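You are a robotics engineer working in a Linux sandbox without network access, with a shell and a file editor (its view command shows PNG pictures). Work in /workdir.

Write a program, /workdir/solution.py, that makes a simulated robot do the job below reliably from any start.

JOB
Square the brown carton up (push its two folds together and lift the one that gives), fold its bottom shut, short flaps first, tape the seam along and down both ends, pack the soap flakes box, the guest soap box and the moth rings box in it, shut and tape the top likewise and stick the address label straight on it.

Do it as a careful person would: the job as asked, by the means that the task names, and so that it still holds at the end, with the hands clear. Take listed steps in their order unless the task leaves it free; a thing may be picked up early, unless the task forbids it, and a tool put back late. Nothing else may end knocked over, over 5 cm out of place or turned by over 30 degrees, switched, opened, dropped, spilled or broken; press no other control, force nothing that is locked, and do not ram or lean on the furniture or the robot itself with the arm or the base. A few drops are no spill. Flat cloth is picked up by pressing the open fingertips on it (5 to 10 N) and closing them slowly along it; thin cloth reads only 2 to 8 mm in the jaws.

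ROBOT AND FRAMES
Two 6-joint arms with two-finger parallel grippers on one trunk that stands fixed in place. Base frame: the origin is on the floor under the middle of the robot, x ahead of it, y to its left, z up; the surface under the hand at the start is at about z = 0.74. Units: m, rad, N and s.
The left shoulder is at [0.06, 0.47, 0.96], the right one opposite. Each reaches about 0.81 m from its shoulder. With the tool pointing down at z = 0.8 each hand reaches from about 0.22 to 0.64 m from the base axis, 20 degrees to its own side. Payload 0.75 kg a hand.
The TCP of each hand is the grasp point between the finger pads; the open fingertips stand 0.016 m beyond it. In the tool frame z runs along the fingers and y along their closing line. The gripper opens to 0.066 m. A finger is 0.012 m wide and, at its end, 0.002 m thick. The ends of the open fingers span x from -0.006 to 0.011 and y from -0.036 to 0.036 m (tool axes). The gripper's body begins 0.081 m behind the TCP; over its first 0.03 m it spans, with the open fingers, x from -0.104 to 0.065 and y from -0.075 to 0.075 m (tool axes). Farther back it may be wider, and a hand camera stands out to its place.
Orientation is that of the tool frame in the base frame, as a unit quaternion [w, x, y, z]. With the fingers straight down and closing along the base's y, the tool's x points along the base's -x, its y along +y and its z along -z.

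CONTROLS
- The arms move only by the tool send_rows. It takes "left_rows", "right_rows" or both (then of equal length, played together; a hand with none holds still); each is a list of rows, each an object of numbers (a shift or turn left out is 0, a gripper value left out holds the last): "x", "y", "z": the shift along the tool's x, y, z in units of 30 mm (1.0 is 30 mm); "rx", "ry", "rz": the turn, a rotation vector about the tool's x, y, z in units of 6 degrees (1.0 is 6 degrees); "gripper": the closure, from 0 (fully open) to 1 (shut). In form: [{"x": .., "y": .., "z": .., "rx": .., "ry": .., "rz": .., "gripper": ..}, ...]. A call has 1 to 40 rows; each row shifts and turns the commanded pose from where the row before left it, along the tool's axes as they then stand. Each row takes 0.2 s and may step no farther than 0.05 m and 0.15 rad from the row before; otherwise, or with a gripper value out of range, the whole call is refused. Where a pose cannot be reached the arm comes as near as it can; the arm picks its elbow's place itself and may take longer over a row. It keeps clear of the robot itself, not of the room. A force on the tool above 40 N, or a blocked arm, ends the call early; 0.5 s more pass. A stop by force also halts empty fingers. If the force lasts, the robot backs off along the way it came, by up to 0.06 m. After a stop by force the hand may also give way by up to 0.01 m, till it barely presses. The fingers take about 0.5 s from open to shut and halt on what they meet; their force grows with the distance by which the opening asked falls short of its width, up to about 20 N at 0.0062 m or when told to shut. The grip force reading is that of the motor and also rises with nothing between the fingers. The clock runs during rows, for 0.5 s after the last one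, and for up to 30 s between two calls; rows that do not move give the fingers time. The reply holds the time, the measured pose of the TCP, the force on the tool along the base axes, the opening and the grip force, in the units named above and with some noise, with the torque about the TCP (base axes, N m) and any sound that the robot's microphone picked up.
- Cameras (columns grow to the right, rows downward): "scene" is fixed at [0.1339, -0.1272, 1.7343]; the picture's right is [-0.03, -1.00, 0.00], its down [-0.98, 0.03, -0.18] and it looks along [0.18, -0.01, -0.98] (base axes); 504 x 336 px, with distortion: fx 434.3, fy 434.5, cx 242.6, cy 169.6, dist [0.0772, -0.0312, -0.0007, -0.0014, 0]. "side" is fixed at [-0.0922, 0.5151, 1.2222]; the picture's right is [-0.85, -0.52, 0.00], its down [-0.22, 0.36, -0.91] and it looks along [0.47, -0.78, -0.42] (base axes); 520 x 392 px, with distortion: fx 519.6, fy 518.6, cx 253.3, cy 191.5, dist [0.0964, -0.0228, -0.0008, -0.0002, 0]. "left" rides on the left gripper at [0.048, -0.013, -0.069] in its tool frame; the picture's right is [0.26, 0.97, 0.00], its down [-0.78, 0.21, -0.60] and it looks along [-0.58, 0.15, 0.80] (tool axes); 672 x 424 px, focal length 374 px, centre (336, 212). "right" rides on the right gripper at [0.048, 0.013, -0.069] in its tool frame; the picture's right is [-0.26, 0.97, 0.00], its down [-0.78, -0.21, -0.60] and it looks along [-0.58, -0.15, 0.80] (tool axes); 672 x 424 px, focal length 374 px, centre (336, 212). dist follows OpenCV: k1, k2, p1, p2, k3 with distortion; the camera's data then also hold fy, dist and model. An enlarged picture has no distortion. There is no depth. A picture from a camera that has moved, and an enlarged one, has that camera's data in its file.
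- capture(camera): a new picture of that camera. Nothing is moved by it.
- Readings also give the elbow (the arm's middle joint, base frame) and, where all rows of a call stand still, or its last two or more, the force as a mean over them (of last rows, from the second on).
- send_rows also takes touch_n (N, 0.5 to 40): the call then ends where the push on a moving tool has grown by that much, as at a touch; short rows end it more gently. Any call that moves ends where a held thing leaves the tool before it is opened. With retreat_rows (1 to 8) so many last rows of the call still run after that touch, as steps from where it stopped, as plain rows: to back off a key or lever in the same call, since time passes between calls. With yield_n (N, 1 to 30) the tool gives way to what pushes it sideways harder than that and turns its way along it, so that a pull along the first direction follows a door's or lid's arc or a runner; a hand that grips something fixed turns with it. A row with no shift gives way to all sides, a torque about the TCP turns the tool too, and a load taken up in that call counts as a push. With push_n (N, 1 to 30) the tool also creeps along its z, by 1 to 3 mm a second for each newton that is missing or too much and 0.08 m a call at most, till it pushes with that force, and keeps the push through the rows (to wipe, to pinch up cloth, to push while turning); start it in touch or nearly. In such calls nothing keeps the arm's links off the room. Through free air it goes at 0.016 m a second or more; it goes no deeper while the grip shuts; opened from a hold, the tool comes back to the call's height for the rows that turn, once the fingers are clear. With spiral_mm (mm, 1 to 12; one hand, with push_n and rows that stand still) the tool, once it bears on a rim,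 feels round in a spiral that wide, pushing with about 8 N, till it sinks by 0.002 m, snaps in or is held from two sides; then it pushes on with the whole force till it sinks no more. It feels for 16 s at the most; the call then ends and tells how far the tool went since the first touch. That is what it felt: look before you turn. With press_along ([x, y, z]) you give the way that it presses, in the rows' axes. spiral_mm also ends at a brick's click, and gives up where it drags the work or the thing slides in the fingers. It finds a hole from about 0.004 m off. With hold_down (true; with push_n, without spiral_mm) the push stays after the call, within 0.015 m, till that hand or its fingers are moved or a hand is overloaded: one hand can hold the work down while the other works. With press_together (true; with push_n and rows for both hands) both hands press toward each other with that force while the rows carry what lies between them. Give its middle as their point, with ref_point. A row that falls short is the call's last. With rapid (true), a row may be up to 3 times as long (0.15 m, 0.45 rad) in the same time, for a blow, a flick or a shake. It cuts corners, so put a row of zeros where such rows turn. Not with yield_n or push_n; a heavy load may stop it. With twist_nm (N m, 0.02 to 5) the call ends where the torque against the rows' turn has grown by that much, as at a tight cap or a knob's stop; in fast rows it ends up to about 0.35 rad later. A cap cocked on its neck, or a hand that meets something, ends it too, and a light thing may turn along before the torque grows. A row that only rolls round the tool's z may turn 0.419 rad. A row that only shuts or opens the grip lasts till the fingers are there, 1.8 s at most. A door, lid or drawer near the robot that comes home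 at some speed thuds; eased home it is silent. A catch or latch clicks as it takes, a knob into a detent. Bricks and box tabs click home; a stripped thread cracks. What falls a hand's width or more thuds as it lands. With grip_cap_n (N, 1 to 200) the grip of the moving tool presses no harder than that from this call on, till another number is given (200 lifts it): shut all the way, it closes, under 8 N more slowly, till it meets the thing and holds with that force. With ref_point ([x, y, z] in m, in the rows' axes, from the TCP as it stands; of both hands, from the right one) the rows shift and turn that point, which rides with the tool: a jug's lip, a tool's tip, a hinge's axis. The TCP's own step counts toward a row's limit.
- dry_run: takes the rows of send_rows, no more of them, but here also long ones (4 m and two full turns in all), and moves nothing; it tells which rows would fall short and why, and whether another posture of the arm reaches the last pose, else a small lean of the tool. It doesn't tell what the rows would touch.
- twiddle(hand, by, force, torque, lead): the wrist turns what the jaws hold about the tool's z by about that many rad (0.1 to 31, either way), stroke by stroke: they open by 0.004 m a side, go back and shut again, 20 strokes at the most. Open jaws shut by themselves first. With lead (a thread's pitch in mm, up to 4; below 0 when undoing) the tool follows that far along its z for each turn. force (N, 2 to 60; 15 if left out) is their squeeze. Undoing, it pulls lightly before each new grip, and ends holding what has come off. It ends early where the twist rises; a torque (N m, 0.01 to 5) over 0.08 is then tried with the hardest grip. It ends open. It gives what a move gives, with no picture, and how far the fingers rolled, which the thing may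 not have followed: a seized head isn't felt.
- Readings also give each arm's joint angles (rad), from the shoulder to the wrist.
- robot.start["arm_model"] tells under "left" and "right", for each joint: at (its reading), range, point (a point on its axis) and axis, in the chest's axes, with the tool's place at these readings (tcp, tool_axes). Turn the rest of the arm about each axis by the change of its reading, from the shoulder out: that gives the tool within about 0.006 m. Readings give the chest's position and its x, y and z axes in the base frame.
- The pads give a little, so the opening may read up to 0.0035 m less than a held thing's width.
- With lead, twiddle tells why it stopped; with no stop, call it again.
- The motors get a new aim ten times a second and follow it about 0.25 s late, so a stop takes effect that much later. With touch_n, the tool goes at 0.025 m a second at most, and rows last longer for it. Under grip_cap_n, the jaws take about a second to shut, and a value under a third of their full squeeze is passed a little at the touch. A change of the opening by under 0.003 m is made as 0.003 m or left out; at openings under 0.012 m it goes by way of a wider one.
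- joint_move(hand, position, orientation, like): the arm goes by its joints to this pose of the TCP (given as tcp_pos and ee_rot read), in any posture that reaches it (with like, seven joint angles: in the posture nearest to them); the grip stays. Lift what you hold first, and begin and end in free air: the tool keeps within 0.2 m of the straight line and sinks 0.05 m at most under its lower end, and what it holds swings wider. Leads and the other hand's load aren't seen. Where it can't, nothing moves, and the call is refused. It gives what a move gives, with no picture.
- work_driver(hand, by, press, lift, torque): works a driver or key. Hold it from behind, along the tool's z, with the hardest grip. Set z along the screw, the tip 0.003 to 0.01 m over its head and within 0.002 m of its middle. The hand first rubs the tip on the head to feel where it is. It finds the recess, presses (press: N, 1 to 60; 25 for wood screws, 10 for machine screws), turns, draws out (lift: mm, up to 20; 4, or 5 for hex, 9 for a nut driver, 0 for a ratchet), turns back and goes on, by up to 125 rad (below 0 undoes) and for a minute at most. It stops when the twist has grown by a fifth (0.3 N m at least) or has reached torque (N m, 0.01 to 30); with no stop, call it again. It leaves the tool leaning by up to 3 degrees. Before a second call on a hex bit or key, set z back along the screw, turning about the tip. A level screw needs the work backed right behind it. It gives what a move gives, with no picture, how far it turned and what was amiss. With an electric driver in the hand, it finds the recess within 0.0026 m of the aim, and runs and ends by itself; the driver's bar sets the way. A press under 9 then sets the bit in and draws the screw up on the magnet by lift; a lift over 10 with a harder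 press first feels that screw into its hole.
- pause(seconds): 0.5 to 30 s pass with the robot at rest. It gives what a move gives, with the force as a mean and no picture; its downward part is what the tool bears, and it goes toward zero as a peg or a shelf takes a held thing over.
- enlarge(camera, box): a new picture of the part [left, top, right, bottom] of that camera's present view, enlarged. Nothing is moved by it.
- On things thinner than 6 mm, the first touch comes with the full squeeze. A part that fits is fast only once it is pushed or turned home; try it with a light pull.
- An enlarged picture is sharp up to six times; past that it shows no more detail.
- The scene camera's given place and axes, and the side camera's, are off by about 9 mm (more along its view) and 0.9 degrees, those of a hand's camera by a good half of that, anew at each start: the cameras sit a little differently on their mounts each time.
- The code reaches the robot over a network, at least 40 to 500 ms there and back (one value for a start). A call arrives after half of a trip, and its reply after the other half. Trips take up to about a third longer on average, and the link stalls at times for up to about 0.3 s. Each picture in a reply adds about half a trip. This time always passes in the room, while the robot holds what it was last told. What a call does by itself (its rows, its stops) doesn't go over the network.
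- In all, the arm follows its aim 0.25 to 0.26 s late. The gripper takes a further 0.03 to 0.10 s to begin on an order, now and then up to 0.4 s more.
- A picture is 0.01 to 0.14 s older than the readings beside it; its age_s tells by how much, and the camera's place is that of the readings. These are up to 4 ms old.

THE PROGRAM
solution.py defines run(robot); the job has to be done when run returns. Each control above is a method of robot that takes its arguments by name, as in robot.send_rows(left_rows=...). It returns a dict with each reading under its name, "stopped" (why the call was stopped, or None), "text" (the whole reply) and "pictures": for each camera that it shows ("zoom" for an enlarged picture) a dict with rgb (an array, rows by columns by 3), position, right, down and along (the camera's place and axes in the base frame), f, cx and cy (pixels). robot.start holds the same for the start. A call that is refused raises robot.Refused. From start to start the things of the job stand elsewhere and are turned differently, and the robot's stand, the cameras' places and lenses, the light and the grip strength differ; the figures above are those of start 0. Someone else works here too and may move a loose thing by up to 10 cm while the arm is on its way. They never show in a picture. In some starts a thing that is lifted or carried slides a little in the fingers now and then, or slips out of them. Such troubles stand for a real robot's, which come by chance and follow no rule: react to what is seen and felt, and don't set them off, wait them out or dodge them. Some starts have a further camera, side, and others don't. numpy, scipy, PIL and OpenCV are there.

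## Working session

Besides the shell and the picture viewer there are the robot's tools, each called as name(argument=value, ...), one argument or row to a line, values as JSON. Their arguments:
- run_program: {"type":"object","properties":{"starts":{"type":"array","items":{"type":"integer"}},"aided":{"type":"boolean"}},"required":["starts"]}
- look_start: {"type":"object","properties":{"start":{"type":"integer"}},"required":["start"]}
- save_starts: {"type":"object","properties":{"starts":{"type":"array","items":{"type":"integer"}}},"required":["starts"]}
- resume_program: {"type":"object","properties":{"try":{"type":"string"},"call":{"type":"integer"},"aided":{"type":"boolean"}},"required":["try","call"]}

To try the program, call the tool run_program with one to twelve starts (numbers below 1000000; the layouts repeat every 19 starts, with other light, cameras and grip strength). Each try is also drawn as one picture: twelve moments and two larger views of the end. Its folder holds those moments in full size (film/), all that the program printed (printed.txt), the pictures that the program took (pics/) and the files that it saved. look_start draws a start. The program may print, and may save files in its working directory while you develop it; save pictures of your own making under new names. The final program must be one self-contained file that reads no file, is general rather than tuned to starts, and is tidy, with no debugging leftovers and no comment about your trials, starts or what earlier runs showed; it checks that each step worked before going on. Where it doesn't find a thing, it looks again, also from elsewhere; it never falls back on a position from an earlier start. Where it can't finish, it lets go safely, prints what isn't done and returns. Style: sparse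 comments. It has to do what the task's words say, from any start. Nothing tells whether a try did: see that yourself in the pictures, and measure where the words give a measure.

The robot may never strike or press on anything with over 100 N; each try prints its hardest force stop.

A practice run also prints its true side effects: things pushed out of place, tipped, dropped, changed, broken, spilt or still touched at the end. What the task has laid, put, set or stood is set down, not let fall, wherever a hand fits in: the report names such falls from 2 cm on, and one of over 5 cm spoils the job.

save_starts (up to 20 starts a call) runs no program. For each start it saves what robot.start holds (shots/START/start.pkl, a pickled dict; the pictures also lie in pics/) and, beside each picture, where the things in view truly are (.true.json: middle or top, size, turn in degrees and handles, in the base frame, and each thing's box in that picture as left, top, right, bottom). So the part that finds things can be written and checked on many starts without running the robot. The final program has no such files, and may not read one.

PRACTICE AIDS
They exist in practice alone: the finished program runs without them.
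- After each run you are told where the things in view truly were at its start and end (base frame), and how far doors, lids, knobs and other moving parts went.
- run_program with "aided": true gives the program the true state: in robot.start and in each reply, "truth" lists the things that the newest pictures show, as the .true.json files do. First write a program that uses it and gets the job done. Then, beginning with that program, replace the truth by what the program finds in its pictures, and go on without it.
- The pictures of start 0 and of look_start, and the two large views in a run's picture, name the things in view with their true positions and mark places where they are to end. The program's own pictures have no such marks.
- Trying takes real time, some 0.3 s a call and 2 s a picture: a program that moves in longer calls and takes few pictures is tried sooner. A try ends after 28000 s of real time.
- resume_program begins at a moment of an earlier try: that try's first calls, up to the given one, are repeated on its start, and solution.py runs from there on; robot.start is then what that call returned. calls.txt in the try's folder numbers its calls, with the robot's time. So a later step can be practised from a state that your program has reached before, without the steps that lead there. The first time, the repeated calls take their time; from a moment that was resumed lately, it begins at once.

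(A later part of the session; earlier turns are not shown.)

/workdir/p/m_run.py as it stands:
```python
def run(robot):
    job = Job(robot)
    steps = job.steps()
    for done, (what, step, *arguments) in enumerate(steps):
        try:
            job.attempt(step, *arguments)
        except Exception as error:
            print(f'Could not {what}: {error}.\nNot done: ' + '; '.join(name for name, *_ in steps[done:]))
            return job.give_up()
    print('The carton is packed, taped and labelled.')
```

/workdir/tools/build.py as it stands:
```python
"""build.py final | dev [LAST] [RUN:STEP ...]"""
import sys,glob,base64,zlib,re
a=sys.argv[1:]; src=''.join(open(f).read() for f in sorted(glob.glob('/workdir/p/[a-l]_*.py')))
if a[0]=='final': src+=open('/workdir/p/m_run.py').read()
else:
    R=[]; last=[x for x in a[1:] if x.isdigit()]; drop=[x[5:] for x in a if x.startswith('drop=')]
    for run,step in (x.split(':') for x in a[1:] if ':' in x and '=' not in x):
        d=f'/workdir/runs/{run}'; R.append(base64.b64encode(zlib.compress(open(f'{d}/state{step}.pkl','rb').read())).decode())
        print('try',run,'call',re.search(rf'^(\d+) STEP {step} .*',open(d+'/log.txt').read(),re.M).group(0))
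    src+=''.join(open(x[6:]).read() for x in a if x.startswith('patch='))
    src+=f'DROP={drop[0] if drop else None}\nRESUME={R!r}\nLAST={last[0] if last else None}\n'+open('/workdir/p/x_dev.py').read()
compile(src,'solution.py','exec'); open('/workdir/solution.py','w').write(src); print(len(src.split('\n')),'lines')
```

```bash
cd /workdir && cat p/l_steps.py
```

```text
# ---------------------------------------------------------------- the job

TRIES = 6


class Job(Worker):
    carton = property(lambda self: self.things['carton'])
    gun = property(lambda self: self.things['tape gun'])

    def __init__(self, robot):
        super().__init__(robot)
        self.noted, self.bare, self.gun_place, self.turned, self.pinch = {}, [], None, None, None

    def attempt(self, step, *arguments):
        """Does a step. After trouble the hands back off, all is looked at anew, and the step goes on from how things are."""
        for self.tries in range(TRIES):
            try:
                if self.tries:
                    self.recover()
                return step(*arguments)
            except (Trouble, self.arms.robot.Refused) as trouble:
                print(f'Try {self.tries + 1} of {TRIES}: {trouble}.')
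        raise Trouble('every try failed')

    def recover(self):
        self.back_off()
        if not self.things:
            return
        self.rest(*HANDS)
        c = self.carton
        for thing in [c] if self.pinch else self.things.values():
            if thing is c and self.turned:
                self.seek(c, [*c.variants(), self.turned] + [self.turned.but(lying=True)] * bool(self.turned.legs))
            elif not (thing is self.gun and self.held or self.still_near(thing)):
                self.seek(thing, thing.variants())
        self.turned = None
        if self.bare or min(c.near, c.far) < 75:
            self.inspect()
        self.arrange()

    def inspect(self):
        """Finds how the carton's walls and flaps stand, from above and from both sides."""
        c = self.carton
        self.rest(*HANDS)
        views, cover = self.look(c), self.cover(c)
        self.watch(c)
        views += self.look(c)
        c.become(best_fit(c.variants(), views, cover).thing if c.lying else fit_flaps(c, views, cover))

    def give_up(self):
        for action in (self.back_off, lambda: self.held and self.lay_gun(), lambda: self.rest(*HANDS)):
            try:
                action()
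            except (Trouble, self.arms.robot.Refused) as trouble:
                print(trouble)

    def prepare(self):
        self.things, leaflet, (self.room.near_edge, self.room.left_edge) = survey(*self.calibrate())
        del self.room.things['unseen']
        self.room.put('leaflet', leaflet)

    def has_moved(self, thing):
        return thing.name not in self.noted or thing.distance(self.noted[thing.name]) > 0.015

    def label(self):
        feeder = self.things['label feeder']
        return Label(x=feeder.x, y=feeder.y, z=feeder.z, yaw=feeder.yaw)

    def arrange(self):
        """Plans the carton's places among the gun and the feeder, and stands the boxes aside, the easiest first."""
        room, neighbours = self.room, [self.gun_place or self.gun, self.things['label feeder']]
        if any(map(self.has_moved, neighbours)):
            self.update()
            room.put('tape gun', neighbours[0].bulk())
            for name in BOXES:
                room.put(name, NOTHING)
            self.plan = plan_places(room, self.carton, self.label())
            self.noted = {thing.name: thing.but() for thing in neighbours}
        pack = self.plan['top'].thing
        boxes = [box for name, box in self.things.items() if name in BOXES and not self.carton.holds(box)]

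        def ease(box, hand='left'):
            return rate(room, Stroke(park_box, hand, box, box))
        while any(map(self.has_moved, boxes)):
            self.update()
            box = max(filter(self.has_moved, boxes), key=ease)
            if ease(box) < min(ease(box, 'right') - 0.005, 0) and not self.held:
                spot = relay_spot(room, box)
                self.handle(Stroke(park_box, 'right', box, spot), spot)
                self.check(box)
            later = [Stroke(pack_box, 'left', other, pack) for other in boxes if not self.has_moved(other)]
            rate_all(room, later)
            busy = joined([swept(later), *(swept(self.plan[name].needs) for name in self.plan if name not in ('label', 'top tape'))])
            spot = parking_spot(room, box, pack, busy)
            self.handle(Stroke(park_box, 'left', box, spot), spot)
            self.check(box)
            self.noted[box.name] = box.but()

    def handle(self, stroke, target):
        arms, hand, box = self.arms, stroke.hand, stroke.things[0]
        self.ready(stroke)
        self.check(box)
        self.do('near', stroke)
        self.check(box)
        self.do('around', stroke, step=0.01)
        arms.grip(hand, 0, grip_cap_n=12)
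        for phase, step in dict(lift=0.025, go=0.025, over=0.02, above=0.015, down=0.004).items():
            if not self.grips(hand, box.size[0]):
                raise Trouble(f'the {box.name} is not in the hand')
            if not arms.move({hand: stroke[phase]}, step, 0.12) and self.grips(hand, box.size[0]):
                here, (lifted,), (gripped,) = arms.goal(hand), stroke['lift'], stroke['around']
                self.move({hand: [raised(here, lifted[0][2] - here[0][2]), lifted, raised(gripped, 0.015)]}, 0.015)
                self.do('around', stroke, step=0.004)
                raise Trouble(f'the {box.name} met something on its way')
        arms.grip(hand, box.size[0] + 0.008)
        self.perform(stroke, out=0.01, away=0.025)
        box.become(target)

    def bring(self, name, needs):
        """Moves the carton to its planned place, unless it has room enough where it is."""
        c, room, place = self.carton, self.room, self.plan[name]
        for enough in (0.009, 0.006, 0.003, 0, -0.004):
            self.update()
            if rate_all(room, needs(c)) >= min(enough, place.slack - 0.004):
                return
            target = c.but(x=place.thing.x, y=place.thing.y, yaw=place.thing.yaw)
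            if c.lying and c.wall > 75 or enough < 0.009 and c.distance(target) < 0.005:
                return
            if c.lying:
                way = needs_to_shift(room, slide, HANDS, c, target)
                direct = rate_all(room, way) if c.wall < 6 else -1
                if direct < 0.002:
                    wish = target.but(y=(c.y + target.y) / 2 if c.wall < 6 else target.y, yaw=c.yaw)
                    detour = best_place(room, wish, lambda via: needs_to_shift(room, slide, HANDS, via.but(wall=2), target.but(wall=2))
                                        + needs_to_shift(room, tow, ['right' if c.y < 0 else 'left'], c, via), 0)
                    way = detour.needs[-1:] if detour.slack > direct + 0.003 else way
            else:
                ways = [(0, (carry, HANDS))] + [(0.006, (drag, [hand])) for hand in HANDS if min(c.near, c.far) > 25]
                way = best_of(room, ways, lambda way: needs_to_shift(room, *way, c, target)).needs
            self.shift([need for need in way if isinstance(need, Stroke)])
        raise Trouble('the carton does not come to its place')

    def shift(self, strokes):
        """Carries out strokes that take the carton somewhere."""
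        c, steps = self.carton, dict(near=0.022, down=0.004, press=0.004, clamp=0.005, lift=0.008, go=0.016, lower=0.004, free=0.008)
        target = [thing for thing in strokes[0].things if isinstance(thing, Carton)][-1]
        self.ready(*strokes)
        self.check(c)
        self.turned = target if (target.lying, target.legs) != (c.lying, c.legs) else None
        for phase in list(strokes[0].phases())[1:]:
            self.do(phase, *strokes, step=steps.get(phase, 0.02), turn=0.105)
            if phase == 'down':
                self.clear_table(strokes)
            if phase == 'clamp' and strokes[0].make is carry:
                self.tighten(strokes)
        c.become(target)
        self.look(c)
        self.turned = None

    def clear_table(self, strokes):
        """Raises fingertips that bear on the table, where they would stick."""
        for stroke in strokes:
            push = self.arms.force(stroke.hand)[2]
            if push > 7:
                stroke.variant = dict(stroke.variant, ease=0.0001 * (push + 3))
                self.do('down', stroke)

    def tighten(self, strokes):
        for squeeze in (-0.0038, -0.0055, -0.007, -0.0085):
            if (self.arms.force('left') - self.arms.force('right'))[1] > 2 * 23:
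                break
            for stroke in strokes:
                stroke.variant = dict(stroke.variant, squeeze=squeeze)
            self.do('clamp', *strokes)

    def square(self):
        """Opens the flat carton and holds it square until a short flap is folded in."""
        arms, c = self.arms, self.carton
        if c.wall > 75 and c.left > 25:
            return
        via, end = self.plan['stand'].thing, self.plan['bottom'].thing
        self.bring('square', lambda c: needs_to_square(self.room, c) + needs_to_carry(c.but(wall=85, left=45), via, end, 90))
        left, right = both = Stroke(stop_fold, 'left', c), Stroke(lift_fold, 'right', c)
        self.ready(*both)
        self.check(c)
        self.perform(*both, near=0.02, down=0.004, squeeze=0.005)
        for one, other in zip(left['open'], right['open']):
            arms.correct('left', Z)
            arms.correct('right', c.ex)
            self.move({'left': [one], 'right': [other]}, 0.008)
        arms.relax()
        ease = 0
        for i in range(0, len(left['upright']), 2):
            self.move({'left': left['upright'][i:i + 2], 'right': [raised(pose, ease) for pose in right['upright'][i:i + 2]]}, 0.012)
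            ease += 0.0005 * max(arms.force('right')[2] - 16, 0)
            if arms.force('right') @ c.ex > 28:
                raise Trouble('the carton does not open')
        c.wall = 90
        self.do('away', left, step=0.015)
        self.check(c)
        stroke = Stroke(brace, 'left', c)
        self.ready(stroke, busy=['right'])
        self.perform(stroke, near=0.02, fold=0.009, away=0.02)
        self.perform(right, lift=0.008, away=0.02)
        c.become(c, wall=84, left=44)
        self.look(c)
        if c.wall < 75:
            raise Trouble('the carton does not stay square')

    def stand(self):
        if self.carton.lying:
            self.shift(clamping(self.carton, self.plan['stand'].thing, self.plan['bottom'].thing, 90))

    def shut(self, place):
        """Folds the short flaps, keeps them down, and folds the long ones over them."""
        c, self.bare = self.carton, ['right', 'left']
        if min(c.near, c.far) > 30 and min(c.left, c.right) > 70:
            return
        self.bring(place, lambda c: needs_to_shut(self.room, c))
        span = self.fold_shorts()
        self.fold_near_flap()
        hold = Stroke(hold_long, 'left', c)
        self.ready(hold, busy=['right'])
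        self.check(c)
        self.perform(hold, near=0.012, fold=0.008)
        c.near = 90
        self.do('away', span, step=0.012)
        push = Stroke(push_long, 'right', c)
        self.ready(push, busy=['left'])
        self.check(c)
        self.perform(push, near=0.02, fold=0.008)
        self.do('away', hold, push, step=0.012)
        c.become(c, near=50, far=45, left=87, right=87)
        self.inspect()
        if min(c.near, c.far) < 30 or min(c.left, c.right) < 70:
            raise Trouble('the flaps stand open')

    def fold_shorts(self):
        c = self.carton
        left, right = both = Stroke(hold_short, 'left', c), Stroke(span_shorts, 'right', c)
        self.ready(*both)
        self.check(c)
        self.do('near', *both)
        if c.left > 30:
            self.perform(left, half=0.008, fold=0.008)
            c.become(c, wall=88, left=90)
            self.check(c)
            both = [right]
        self.perform(*both, half=0.008, fold=0.008)
        c.become(c, wall=90, left=90, right=90)
        if c.legs:
            self.check(c)
        self.do('span', right, step=0.005, turn=0.05)
        self.do('away', left, step=0.012)
        return right

    def fold_near_flap(self):
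        arms, c = self.arms, self.carton
        pinch = Stroke(pinch_long, 'left', c)
        self.ready(pinch, busy=['right'])
        if fit_flaps(c, self.check(c), self.cover(c), ['left']).left < 70:
            raise Trouble('the left flap is not held down')
        self.perform(pinch, near=0.02, around=0.015)
        arms.grip('left', 0)
        self.do('fold', pinch, step=0.008, turn=0.14)
        if arms.opening('left') > 0.012:
            raise Trouble('the long flap jams on a short one')
        self.do('back', pinch, step=0.01, turn=0.14)
        arms.grip('left', 0.03)
        self.do('away', pinch)
        c.near = 36

    def tape(self, place):
        """Lays two strips that overlap in the middle of the seam, and each again if it is not seen afterwards."""
        c = self.carton
        if self.gun_place and not self.held:
            self.return_gun()
        while self.bare:
            if self.held:
                self.steady_gun()
                if self.held.z > 0.032 or rate_all(self.room, needs_to_tape(self.room, c)) < -0.004:
                    self.lay_gun()
            if not self.held:
                self.bring(place, lambda c: needs_to_tape(self.room, c))
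                self.take_gun()
                self.steady_gun()
            self.tape_right() if self.bare[0] == 'right' else self.tape_left()
            del self.bare[0]
        self.return_gun()
        self.watch(c)
        self.bare = bare_ends(c, self.look(c))
        if self.bare:
            raise Trouble(f'tape is missing on the {" and ".join(self.bare)}')

    def take_gun(self):
        arms, gun = self.arms, self.gun
        stroke = Stroke(take_gun, 'right', gun)
        self.ready(stroke)
        self.check(gun)
        self.do('near', stroke)
        self.check(gun)
        self.gun_place = self.gun_place or gun.but()
        self.do('around', stroke, step=0.012)
        arms.grip('right', 0)
        self.held = HeldGun(z=0.016)
        arms.load['right'] = self.held.load()
        self.do('lift', stroke, step=0.025)
        self.do('hang', stroke, turn=0.08)

    def measure_gun(self):
        """Finds how the gun sits in the hand, which the scene camera sees while it leans."""
        arms, held = self.arms, self.held
        if not self.grips('right', GUN_HANDLE):
            raise Trouble('the tape gun is not in the hand')
        self.ready(Stroke(show_gun, 'right', self.carton, held))
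        arms.pause()
        arms.load['right'], held.tool = NOTHING, arms.pose('right')
        views = self.views_of(held, 0.07)
        guesses = [held.but(x=0, z=z, swing=swing, give=-3) for z in sweep(0.016, 0.046, 0.01) for swing in sweep(-30, 30, 5)]
        fits = [fit for guess in guesses if (fit := refine(guess, views, held.doubts)).share > 0.3]
        if fits:
            # The gun seldom slides, and only outward.
            seen = max(fits, key=lambda fit: fit.share - min(7 * abs(fit.thing.z - held.z), 0.1)).thing
            held.become(seen, give=0, z=max(seen.z, held.z - 0.001))
        arms.load['right'] = held.load()
        if not fits:
            raise Trouble('the tape gun is not to be seen in the hand')

    def steady_gun(self):
        self.measure_gun()
        if abs(self.held.swing) > 12:
            stroke = Stroke(align_gun, 'right', self.gun, self.held)
            self.ready(stroke)
            self.do('tilt', stroke, turn=0.08)
            self.held.swing = 0
            self.measure_gun()

    def lay_gun(self):
        arms = self.arms
        self.steady_gun()
        self.gun.become(self.gun_place, flipped=False)
        stroke = Stroke(lay_gun, 'right', self.gun, self.held.swing, self.held.z - 0.014)
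        self.ready(stroke)
        self.perform(stroke, near=0.02, touch=0.004, lay=0.022)
        arms.grip('right', OPEN)
        arms.load['right'], self.held = NOTHING, None
        self.do('away', stroke)
        self.look(self.gun)

    def fetch_gun(self):
        """Tows a fallen gun until it lies where it can be taken."""
        gun, home, leaflet = self.gun, self.gun_place, self.room.things['leaflet'][0]
        # If it lies where the leaflet stood, it has pushed that back.
        while gaps(gun.bulk()[None], leaflet).min() < 0:
            leaflet[:, 0] += 0.01 * X
        for near in (0.15, 0.25, 0.35, 1, 1):
            self.update()
            if norm(gun.at() - home.at()) < near and rate(self.room, Stroke(take_gun, 'right', gun)) > -0.004:
                return
            stroke = towing(self.room, gun, home)
            self.ready(stroke)
            self.check(gun)
            self.do('near', stroke)
            for depth in sweep(-0.003, 0.021, 0.003):
                stroke.variant = dict(stroke.variant, depth=depth)
                self.do('press', stroke, step=0.004)
                if self.arms.force(stroke.hand)[2] > 16:
                    break
            self.perform(stroke, go=0.014, away=0.02)
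            gun.become(stroke.things[1])
            if not self.still_near(gun):
                self.seek(gun, gun.variants())

    def return_gun(self):
        for _ in range(3):
            if self.held:
                self.lay_gun()
            if self.gun.distance(self.gun_place) < 0.03 and not self.gun.flipped and abs(wrap(self.gun.yaw - self.gun_place.yaw)) < 18:
                self.gun_place = None
                return
            self.fetch_gun()
            self.take_gun()
        raise Trouble('the tape gun does not come back to its place')

    def tape_right(self):
        arms, c = self.arms, self.carton
        hold, roll = Stroke(hold_end, 'left', c), Stroke(tape_right, 'right', c, self.held)
        self.ready(hold)
        self.check(c)
        self.perform(hold, near=0.02, press=0.008)
        c.become(c.flaps(90, 89))
        self.check(c)
        self.ready(roll, busy=['left'])
        self.do('near', roll)
        free = arms.lag('right', self.held.roller())
        self.do('press', roll, step=0.004)
        # The less the carton holds the roller back, the deeper it has to press.
        roll.variant = dict(press=0.012 + np.clip(0.0135 - (arms.lag('right', self.held.roller()) - free)[2], 0, 0.006))
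        self.perform(roll, top=0.009, edge=0.008)
        arms.heard, opening = '', arms.opening('right')
        for i, pose in enumerate(roll['land']):
            stuck = 'rip' in arms.heard
            self.move({'right': [pose]}, 0.004)
            if stuck or arms.opening('right') > opening + 0.0006:
                break
        self.move({'right': [roll['wall'][-1 - i]]}, 0.006)
        self.do('away', roll, step=0.015)
        self.do('away', hold, step=0.015)
        c.become(best_fit([c, c.flaps(88, 50)], self.look(c), self.cover(c)).thing)
        if min(c.near, c.far) < 75:
            raise Trouble('the tape does not hold the flaps')

    def tape_left(self):
        c = self.carton
        hold, roll = Stroke(hold_edge, 'left', c), Stroke(tape_left, 'right', c, self.held, enough=0.004)
        self.ready(hold)
        self.check(c)
        self.perform(hold, near=0.02, press=0.005)
        self.ready(roll, busy=['left'])
        self.perform(roll, near=0.015, press=0.004, wall=0.006, edge=0.005, land=0.005, top=0.009, away=0.015)
        self.do('away', hold, step=0.012)
        self.look(c)

    def turn_over(self):
        via, end = self.plan['turn over'].thing, self.plan['top'].thing
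        if self.carton.lying:
            self.shift(clamping(self.carton, self.plan['stand'].thing, end, 90))
        elif not self.carton.legs:
            self.bring('turn over', lambda c: needs_to_carry(c, via, end, 180))
            self.shift(clamping(self.carton, via, end, 180))

    def spread(self):
        """Bends the top flaps outward, so that the hand fits in between them."""
        c = self.carton
        self.bring('top', lambda c: needs_to_pack(self.room, c))
        for make, rests in ((spread_short, dict(left=-26, right=-26)), (spread_long, dict(near=-22, far=-22))):
            if max(getattr(c, side) for side in rests) > -14:
                both = [Stroke(make, hand, c) for hand in HANDS]
                self.ready(*both)
                self.check(c)
                self.perform(*both, near=0.02, enter=0.012, bend=0.008, away=0.018)
                c.become(c, **rests)
                self.look(c)
        if max(getattr(c, side) for side in SIDES) > -14:
            raise Trouble('the top flaps do not stay open')

    def pack(self, name):
        box, c = self.things[name], self.carton
        if not c.holds(box):
            self.check(c)
            if rate(self.room, Stroke(pack_box, 'left', box, c)) < -0.002:
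                self.bring('top', lambda c: [Stroke(pack_box, 'left', box, c)])
            self.handle(Stroke(pack_box, 'left', box, c), packed(box, c))
            self.rest('left')
            self.check(box)
        del self.things[name], self.room.things[name]

    def peel_label(self):
        arms, c = self.arms, self.carton
        self.pinch, arms.load['left'] = None, NOTHING
        self.rest('left')
        self.look(self.things['label feeder'])
        label = self.label()
        self.bring('label', lambda c: needs_to_label(self.room, c, label))
        take = Stroke(take_label, 'left', label, c.but())
        self.ready(take)
        self.check(c)
        self.check(label)
        self.do('near', take)
        self.check(label)
        self.do('around', take, step=0.008)
        arms.grip('left', 0)
        self.pinch, arms.load['left'] = take, solid(0.055 * Z, (0.05, 0.002, 0.05))
        self.perform(take, peel=0.008, go=0.02)

    def lay_label(self):
        """Lays the label's far end on the carton, and sets it right while it still lies loose. Gives its place."""
        c, take, aim = self.carton, self.pinch, self.pinch.things[1]
        self.look(c)
        aim.become(c)
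        spot, seen = label_spot(c), label_spot(c)
        for last in (False, False, True):
            self.move({'left': take['go'][-1:]})
            self.do('lay', take, step=0.008)
            self.look(seen)
            if last or seen.distance(spot) < 0.01 and abs(seen.yaw - spot.yaw) < 2.5:
                return seen
            aim.yaw += spot.yaw - seen.yaw
            aim.x, aim.y = (spot.at() + rot(Z, spot.yaw - seen.yaw) @ (aim.at() - seen.at()))[:2]
            seen.become(spot)

    def find_label(self):
        self.watch(self.carton)
        self.look(self.carton)
        seen = label_spot(self.carton)
        self.look(seen)
        return seen

    def stick_label(self):
        arms = self.arms
        if not self.pinch or self.still_near(self.label()):
            self.peel_label()
        elif len(arms.load['left']):
            self.room.travel('left', self.pinch.path[-1])
        press = Stroke(press_label, 'right', self.carton, self.lay_label() if len(arms.load['left']) else self.find_label())
        self.ready(press, busy=['left'] * len(arms.load['left']))
        for i in range(4):
            self.perform(press, **{f'above {i}': 0.015, f'press {i}': 0.004})
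            if len(arms.load['left']):
                arms.grip('left', 0.007)
                arms.load['left'] = NOTHING
                self.perform(self.pinch, out=0.005, away=0.02)
            self.do(f'lift {i}', press, step=0.008)
        self.do('away', press)

    def check_label(self):
        c, seen = self.carton, self.find_label()
        if abs(seen.yaw - label_spot(c).yaw) > 6 or not all(c.holds(Thing(x=x, y=y)) for x, y, _ in corners(seen.solids())[0]):
            raise RuntimeError('it is not straight on the carton')

    def steps(self):
        return [('find the things', self.prepare), ('stand the boxes aside', self.arrange),
                ('square the carton up', self.square), ('stand it on its head', self.stand),
                ('fold the bottom shut', self.shut, 'bottom'), ('tape the bottom', self.tape, 'bottom tape'),
                ('turn the carton over', self.turn_over), ('spread the top flaps', self.spread),
                *((f'pack the {name}', self.pack, name) for name in BOXES),
                ('fold the top shut', self.shut, 'top'), ('tape the top', self.tape, 'top tape'),
                ('stick the label on', self.stick_label), ('check the label', self.check_label),
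                ('take the hands away', self.rest, *HANDS)]
```

```bash
cd /workdir && python tools/build.py final && OMP_NUM_THREADS=1 timeout 500 python tools/smoke.py 3 2>&1 | tail -5 | cut -c1-200; ls runs/100_start82 runs/100_start82/film; ls runs/*.png 2>/dev/null | tail -3
```

```text
2669 lines
The carton is packed, taped and labelled.
calls 694
runs/100_start82:
calls.txt
film
film.png
pics
printed.txt
solution.py

runs/100_start82/film:
00_0s.png
01_53s.png
02_97s.png
03_168s.png
04_236s.png
05_395s.png
06_550s.png
07_805s.png
08_940s.png
09_1162s.png
10_1366s.png
11_1650s.png
```

```bash
cd /workdir && cat p/k_job.py p/m_run.py
```

```text
# ---------------------------------------------------------------- looking and moving on purpose

class Worker:
    """Keeps track of the things and carries out strokes."""

    def __init__(self, robot):
        self.arms = Arms(robot)
        self.room, self.eyes = Room(self.arms), Eyes(self.arms)
        self.things, self.held, self.tries = {}, None, 0

    def rest(self, *hands):
        """Takes hands high up beside their shoulders, out of the way."""
        self.update()
        for hand in hands:
            places = [vec(waist, -0.2, 1.35, 0, 1.9, waist) for waist in (-0.25, 0, 0.25)]
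            self.room.travel(hand, max(places, key=lambda q: min(self.room.slack(hand, q[None], self.arms.tool_shape(hand)), 0.01)))

    def scan(self, hand, count):
        """Pictures of the table from well-spread postures."""
        random, goals, views = self.room.random, [], []
        while len(goals) < count:
            eye = random.uniform((0.15, -0.05, 1.0), (0.42, 0.4, 1.2)) * [1, -SIDE[hand], 1]
            target = vec(random.uniform(0.38, 0.6), 0.4 * eye[1] + random.uniform(-0.25, 0.1), 0.78)
            for q in postures(hand, [looking(hand, eye, target, rot(Z, random.uniform(0, 360)) @ X)])[:1]:
                if abs(q[0, 3]) < 2 and q[0, 4] > 0.3 and q[0, 1] > -0.35 and self.room.slack(hand, q, hand_shape(hand, OPEN)) > 0.02:
                    goals.append(q[0])
        while goals:
            self.room.travel(hand, goals.pop(np.argmin(norm((goals - self.arms.aim[hand]) * LEVER))))
            self.arms.pause()
            views.append(self.eyes.take(hand))
        self.rest(hand)
        return views

    def calibrate(self):
        """Finds the errors of the joints and cameras; gives the calibrated views and the points seen in them."""
        arms, room, eyes = self.arms, self.room, self.eyes
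        room.put('unseen', joined([block((0.17, -1, 0.7), (1, 1, 0.84)), block((0.5, -0.6, 0.7), (1, 0.3, 1.02))]), 0.03)
        if 'side' in eyes.fixed:
            room.put('side camera', solid(eyes.stated('side')[0], (0.02, 0.02, 0.02)), 0.015)
        self.rest(*HANDS)
        views = [view for name in eyes.fixed for view in eyes.quarters(name)]
        for count in (11, 6, 6):
            views += self.scan('right', count) + self.scan('left', count)
            fix, points, support = calibrate(views)
            if min(support['left'], support['right'], 8 * support['scene']) >= 500:
                break
        arms.pause()
        views += [eyes.take(hand) for hand in HANDS]
        eyes.fix = fix
        eyes.white = {name: table_tint([view for view in views if view.name == name]) for name in fix}
        for hand in HANDS:
            arms.aim[hand] = arms.aim[hand] + fix[hand][6:] - arms.offset[hand]
            arms.offset[hand] = fix[hand][6:]
        for view in views:
            view.eye, view.axes = camera_pose(view.name, view.given, fix[view.name])
            view.white = eyes.white[view.name]
        return [view for view in views if view.name != 'side'], points

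    def update(self):
        for name, thing in self.things.items():
            self.room.put(name, thing.bulk(), 0.015 if name in BOXES else 0.025)
        if self.held:
            self.room.put(self.held.name, NOTHING)

    def cover(self, thing):
        return joined(other.solids() for name, other in self.things.items()
                      if name != thing.name and not (self.held and name == self.held.name))

    def views_of(self, thing, border):
        """New pictures from all cameras that have a thing in sight."""
        self.arms.pause()
        points = corners(grown(thing.solids(), border)).reshape(-1, 3)
        views = [self.eyes.around('scene', points)]
        for hand in HANDS:
            eye, axes = camera_pose(hand, self.arms.read_joints(hand), self.eyes.fix[hand])
            local = (points - eye) @ axes
            if ((np.abs(local[:, :2]) < local[:, 2:] * [0.85, 0.53]).all(1) & (local[:, 2] < 0.55)).mean() > 0.2:
                views.append(self.eyes.take(hand))
        return [view for view in views if view]

    def look(self, thing):
        """Fits a thing to new pictures, if need be to wider ones. Gives the pictures."""
        for border in (0.018, 0.13):
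            views = self.views_of(thing, border)
            fit = locate(thing, views, self.cover(thing))
            if fit.share > 0.45:
                thing.become(fit.thing)
                self.update()
                return views
        raise Trouble(f'the {thing.name} is not to be seen')

    def check(self, thing):
        before = thing.but()
        views = self.look(thing)
        if thing.distance(before) > 0.025:
            raise Trouble(f'the {thing.name} has moved')
        return views

    def free_hands(self):
        return [hand for hand in HANDS if not len(self.arms.load[hand])]

    def watch(self, thing):
        self.update()
        for hand in self.free_hands():
            stroke = Stroke(watch, hand, thing)
            if rate(self.room, stroke) > 0:
                self.ready(stroke)

    def still_near(self, thing):
        """Looks for a thing about its last place, from afar and then from close by."""
        for close in (False, True):
            if close:
                self.watch(thing)
            fit = locate(thing, self.views_of(thing, 0.1), self.cover(thing))
            if fit.share > 0.7:
                thing.become(fit.thing)
                return True

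    def seek(self, thing, variants):
        """Looks for a thing all over the table, from more and more places."""
        views, cover = [], self.cover(thing)
        for spots in ((), (0.42, -0.5), (0.1, -0.2)):
            for y in spots:
                self.watch(thing.but(x=0.38, y=y))
                self.arms.pause()
                views += map(self.eyes.take, self.free_hands())
            self.rest(*HANDS)
            self.arms.pause()
            views += self.eyes.quarters('scene')
            guess, share, _ = find(variants, views, 45, cover)
            if share > 0.35:
                self.watch(guess)
                fit = best_fit([guess, *guess.variants()], self.views_of(guess, 0.03), cover)
                if fit.share > 0.55:
                    return thing.become(fit.thing)
        raise Trouble(f'the {thing.name} is lost')

    def back_off(self):
        """Lets go of all but the tape gun, and draws the hands back along their fingers and upward."""
        arms = self.arms
        arms.relax()
        if self.held and not self.grips('right', GUN_HANDLE):
            self.held, arms.load['right'] = None, NOTHING
        self.update()
        for hand in reversed(HANDS):
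            if arms.unsure[hand]:
                arms.swing(hand, arms.joints(hand))
            if hand in self.free_hands() and arms.opening(hand) > arms.width[hand] + 0.002:
                arms.grip(hand, min(arms.opening(hand) + 0.012, OPEN), grip_cap_n=200)
            pose, ways = arms.goal(hand), itertools.product((0.035, 0.018, 0), (0.06, 0.03))
            for back, up in ways if self.room.slack(hand, arms.aim[hand][None], arms.tool_shape(hand)) < 0.02 else ():
                track = [moved(pose, -back * pose[1][:, 2] + rise * Z) for rise in (0.003, up)]
                q = nearest_posture(hand, track, arms.aim[hand])
                if q is not None and joint_room(q - arms.offset[hand]) > -0.02:
                    self.move({hand: track}, 0.008)
                    break

    def grips(self, hand, width):
        return abs(self.arms.opening(hand) + 0.001 - width) < 0.007

    def ready(self, *strokes, busy=()):
        """Brings hands to the starts of their strokes, and an idle hand out of their way."""
        arms, room = self.arms, self.room
        self.update()
        for stroke in strokes:
            if rate(room, stroke) < max(-0.009 - 0.005 * self.tries, -0.02):
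                raise Trouble(f'no room for the {stroke.hand} hand to work')
        waiting = [hand for hand in HANDS if hand not in busy]
        for stroke in strokes:
            hand, other = stroke.hand, OTHER[stroke.hand]
            waiting.remove(hand)
            path = stroke.path if len(strokes) == 1 else stroke.path[:1]
            if other in waiting and gaps(arm_shape(hand, thinned(path), stroke.tool()), arms.shape(other)).min() < 0.045:
                self.rest(other)
            if not len(arms.load[hand]) and arms.width[hand] != stroke.make.width:
                arms.grip(hand, stroke.make.width, grip_cap_n=200)
            room.travel(hand, stroke.path[0])

    def perform(self, *strokes, **steps):
        """Carries out the named phases, each in steps of the given length."""
        for phase, step in steps.items():
            self.do(phase, *strokes, step=step)

    def do(self, phase, *strokes, step=0.02, turn=0.12):
        self.move({stroke.hand: stroke[phase] for stroke in strokes}, step, turn)

    def move(self, tracks, step=0.02, turn=0.12):
        if not self.arms.move(tracks, step, turn):
            raise Trouble('a hand was stopped')


def run(robot):
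    job = Job(robot)
    steps = job.steps()
    for done, (what, step, *arguments) in enumerate(steps):
        try:
            job.attempt(step, *arguments)
        except Exception as error:
            print(f'Could not {what}: {error}.\nNot done: ' + '; '.join(name for name, *_ in steps[done:]))
            return job.give_up()
    print('The carton is packed, taped and labelled.')
```

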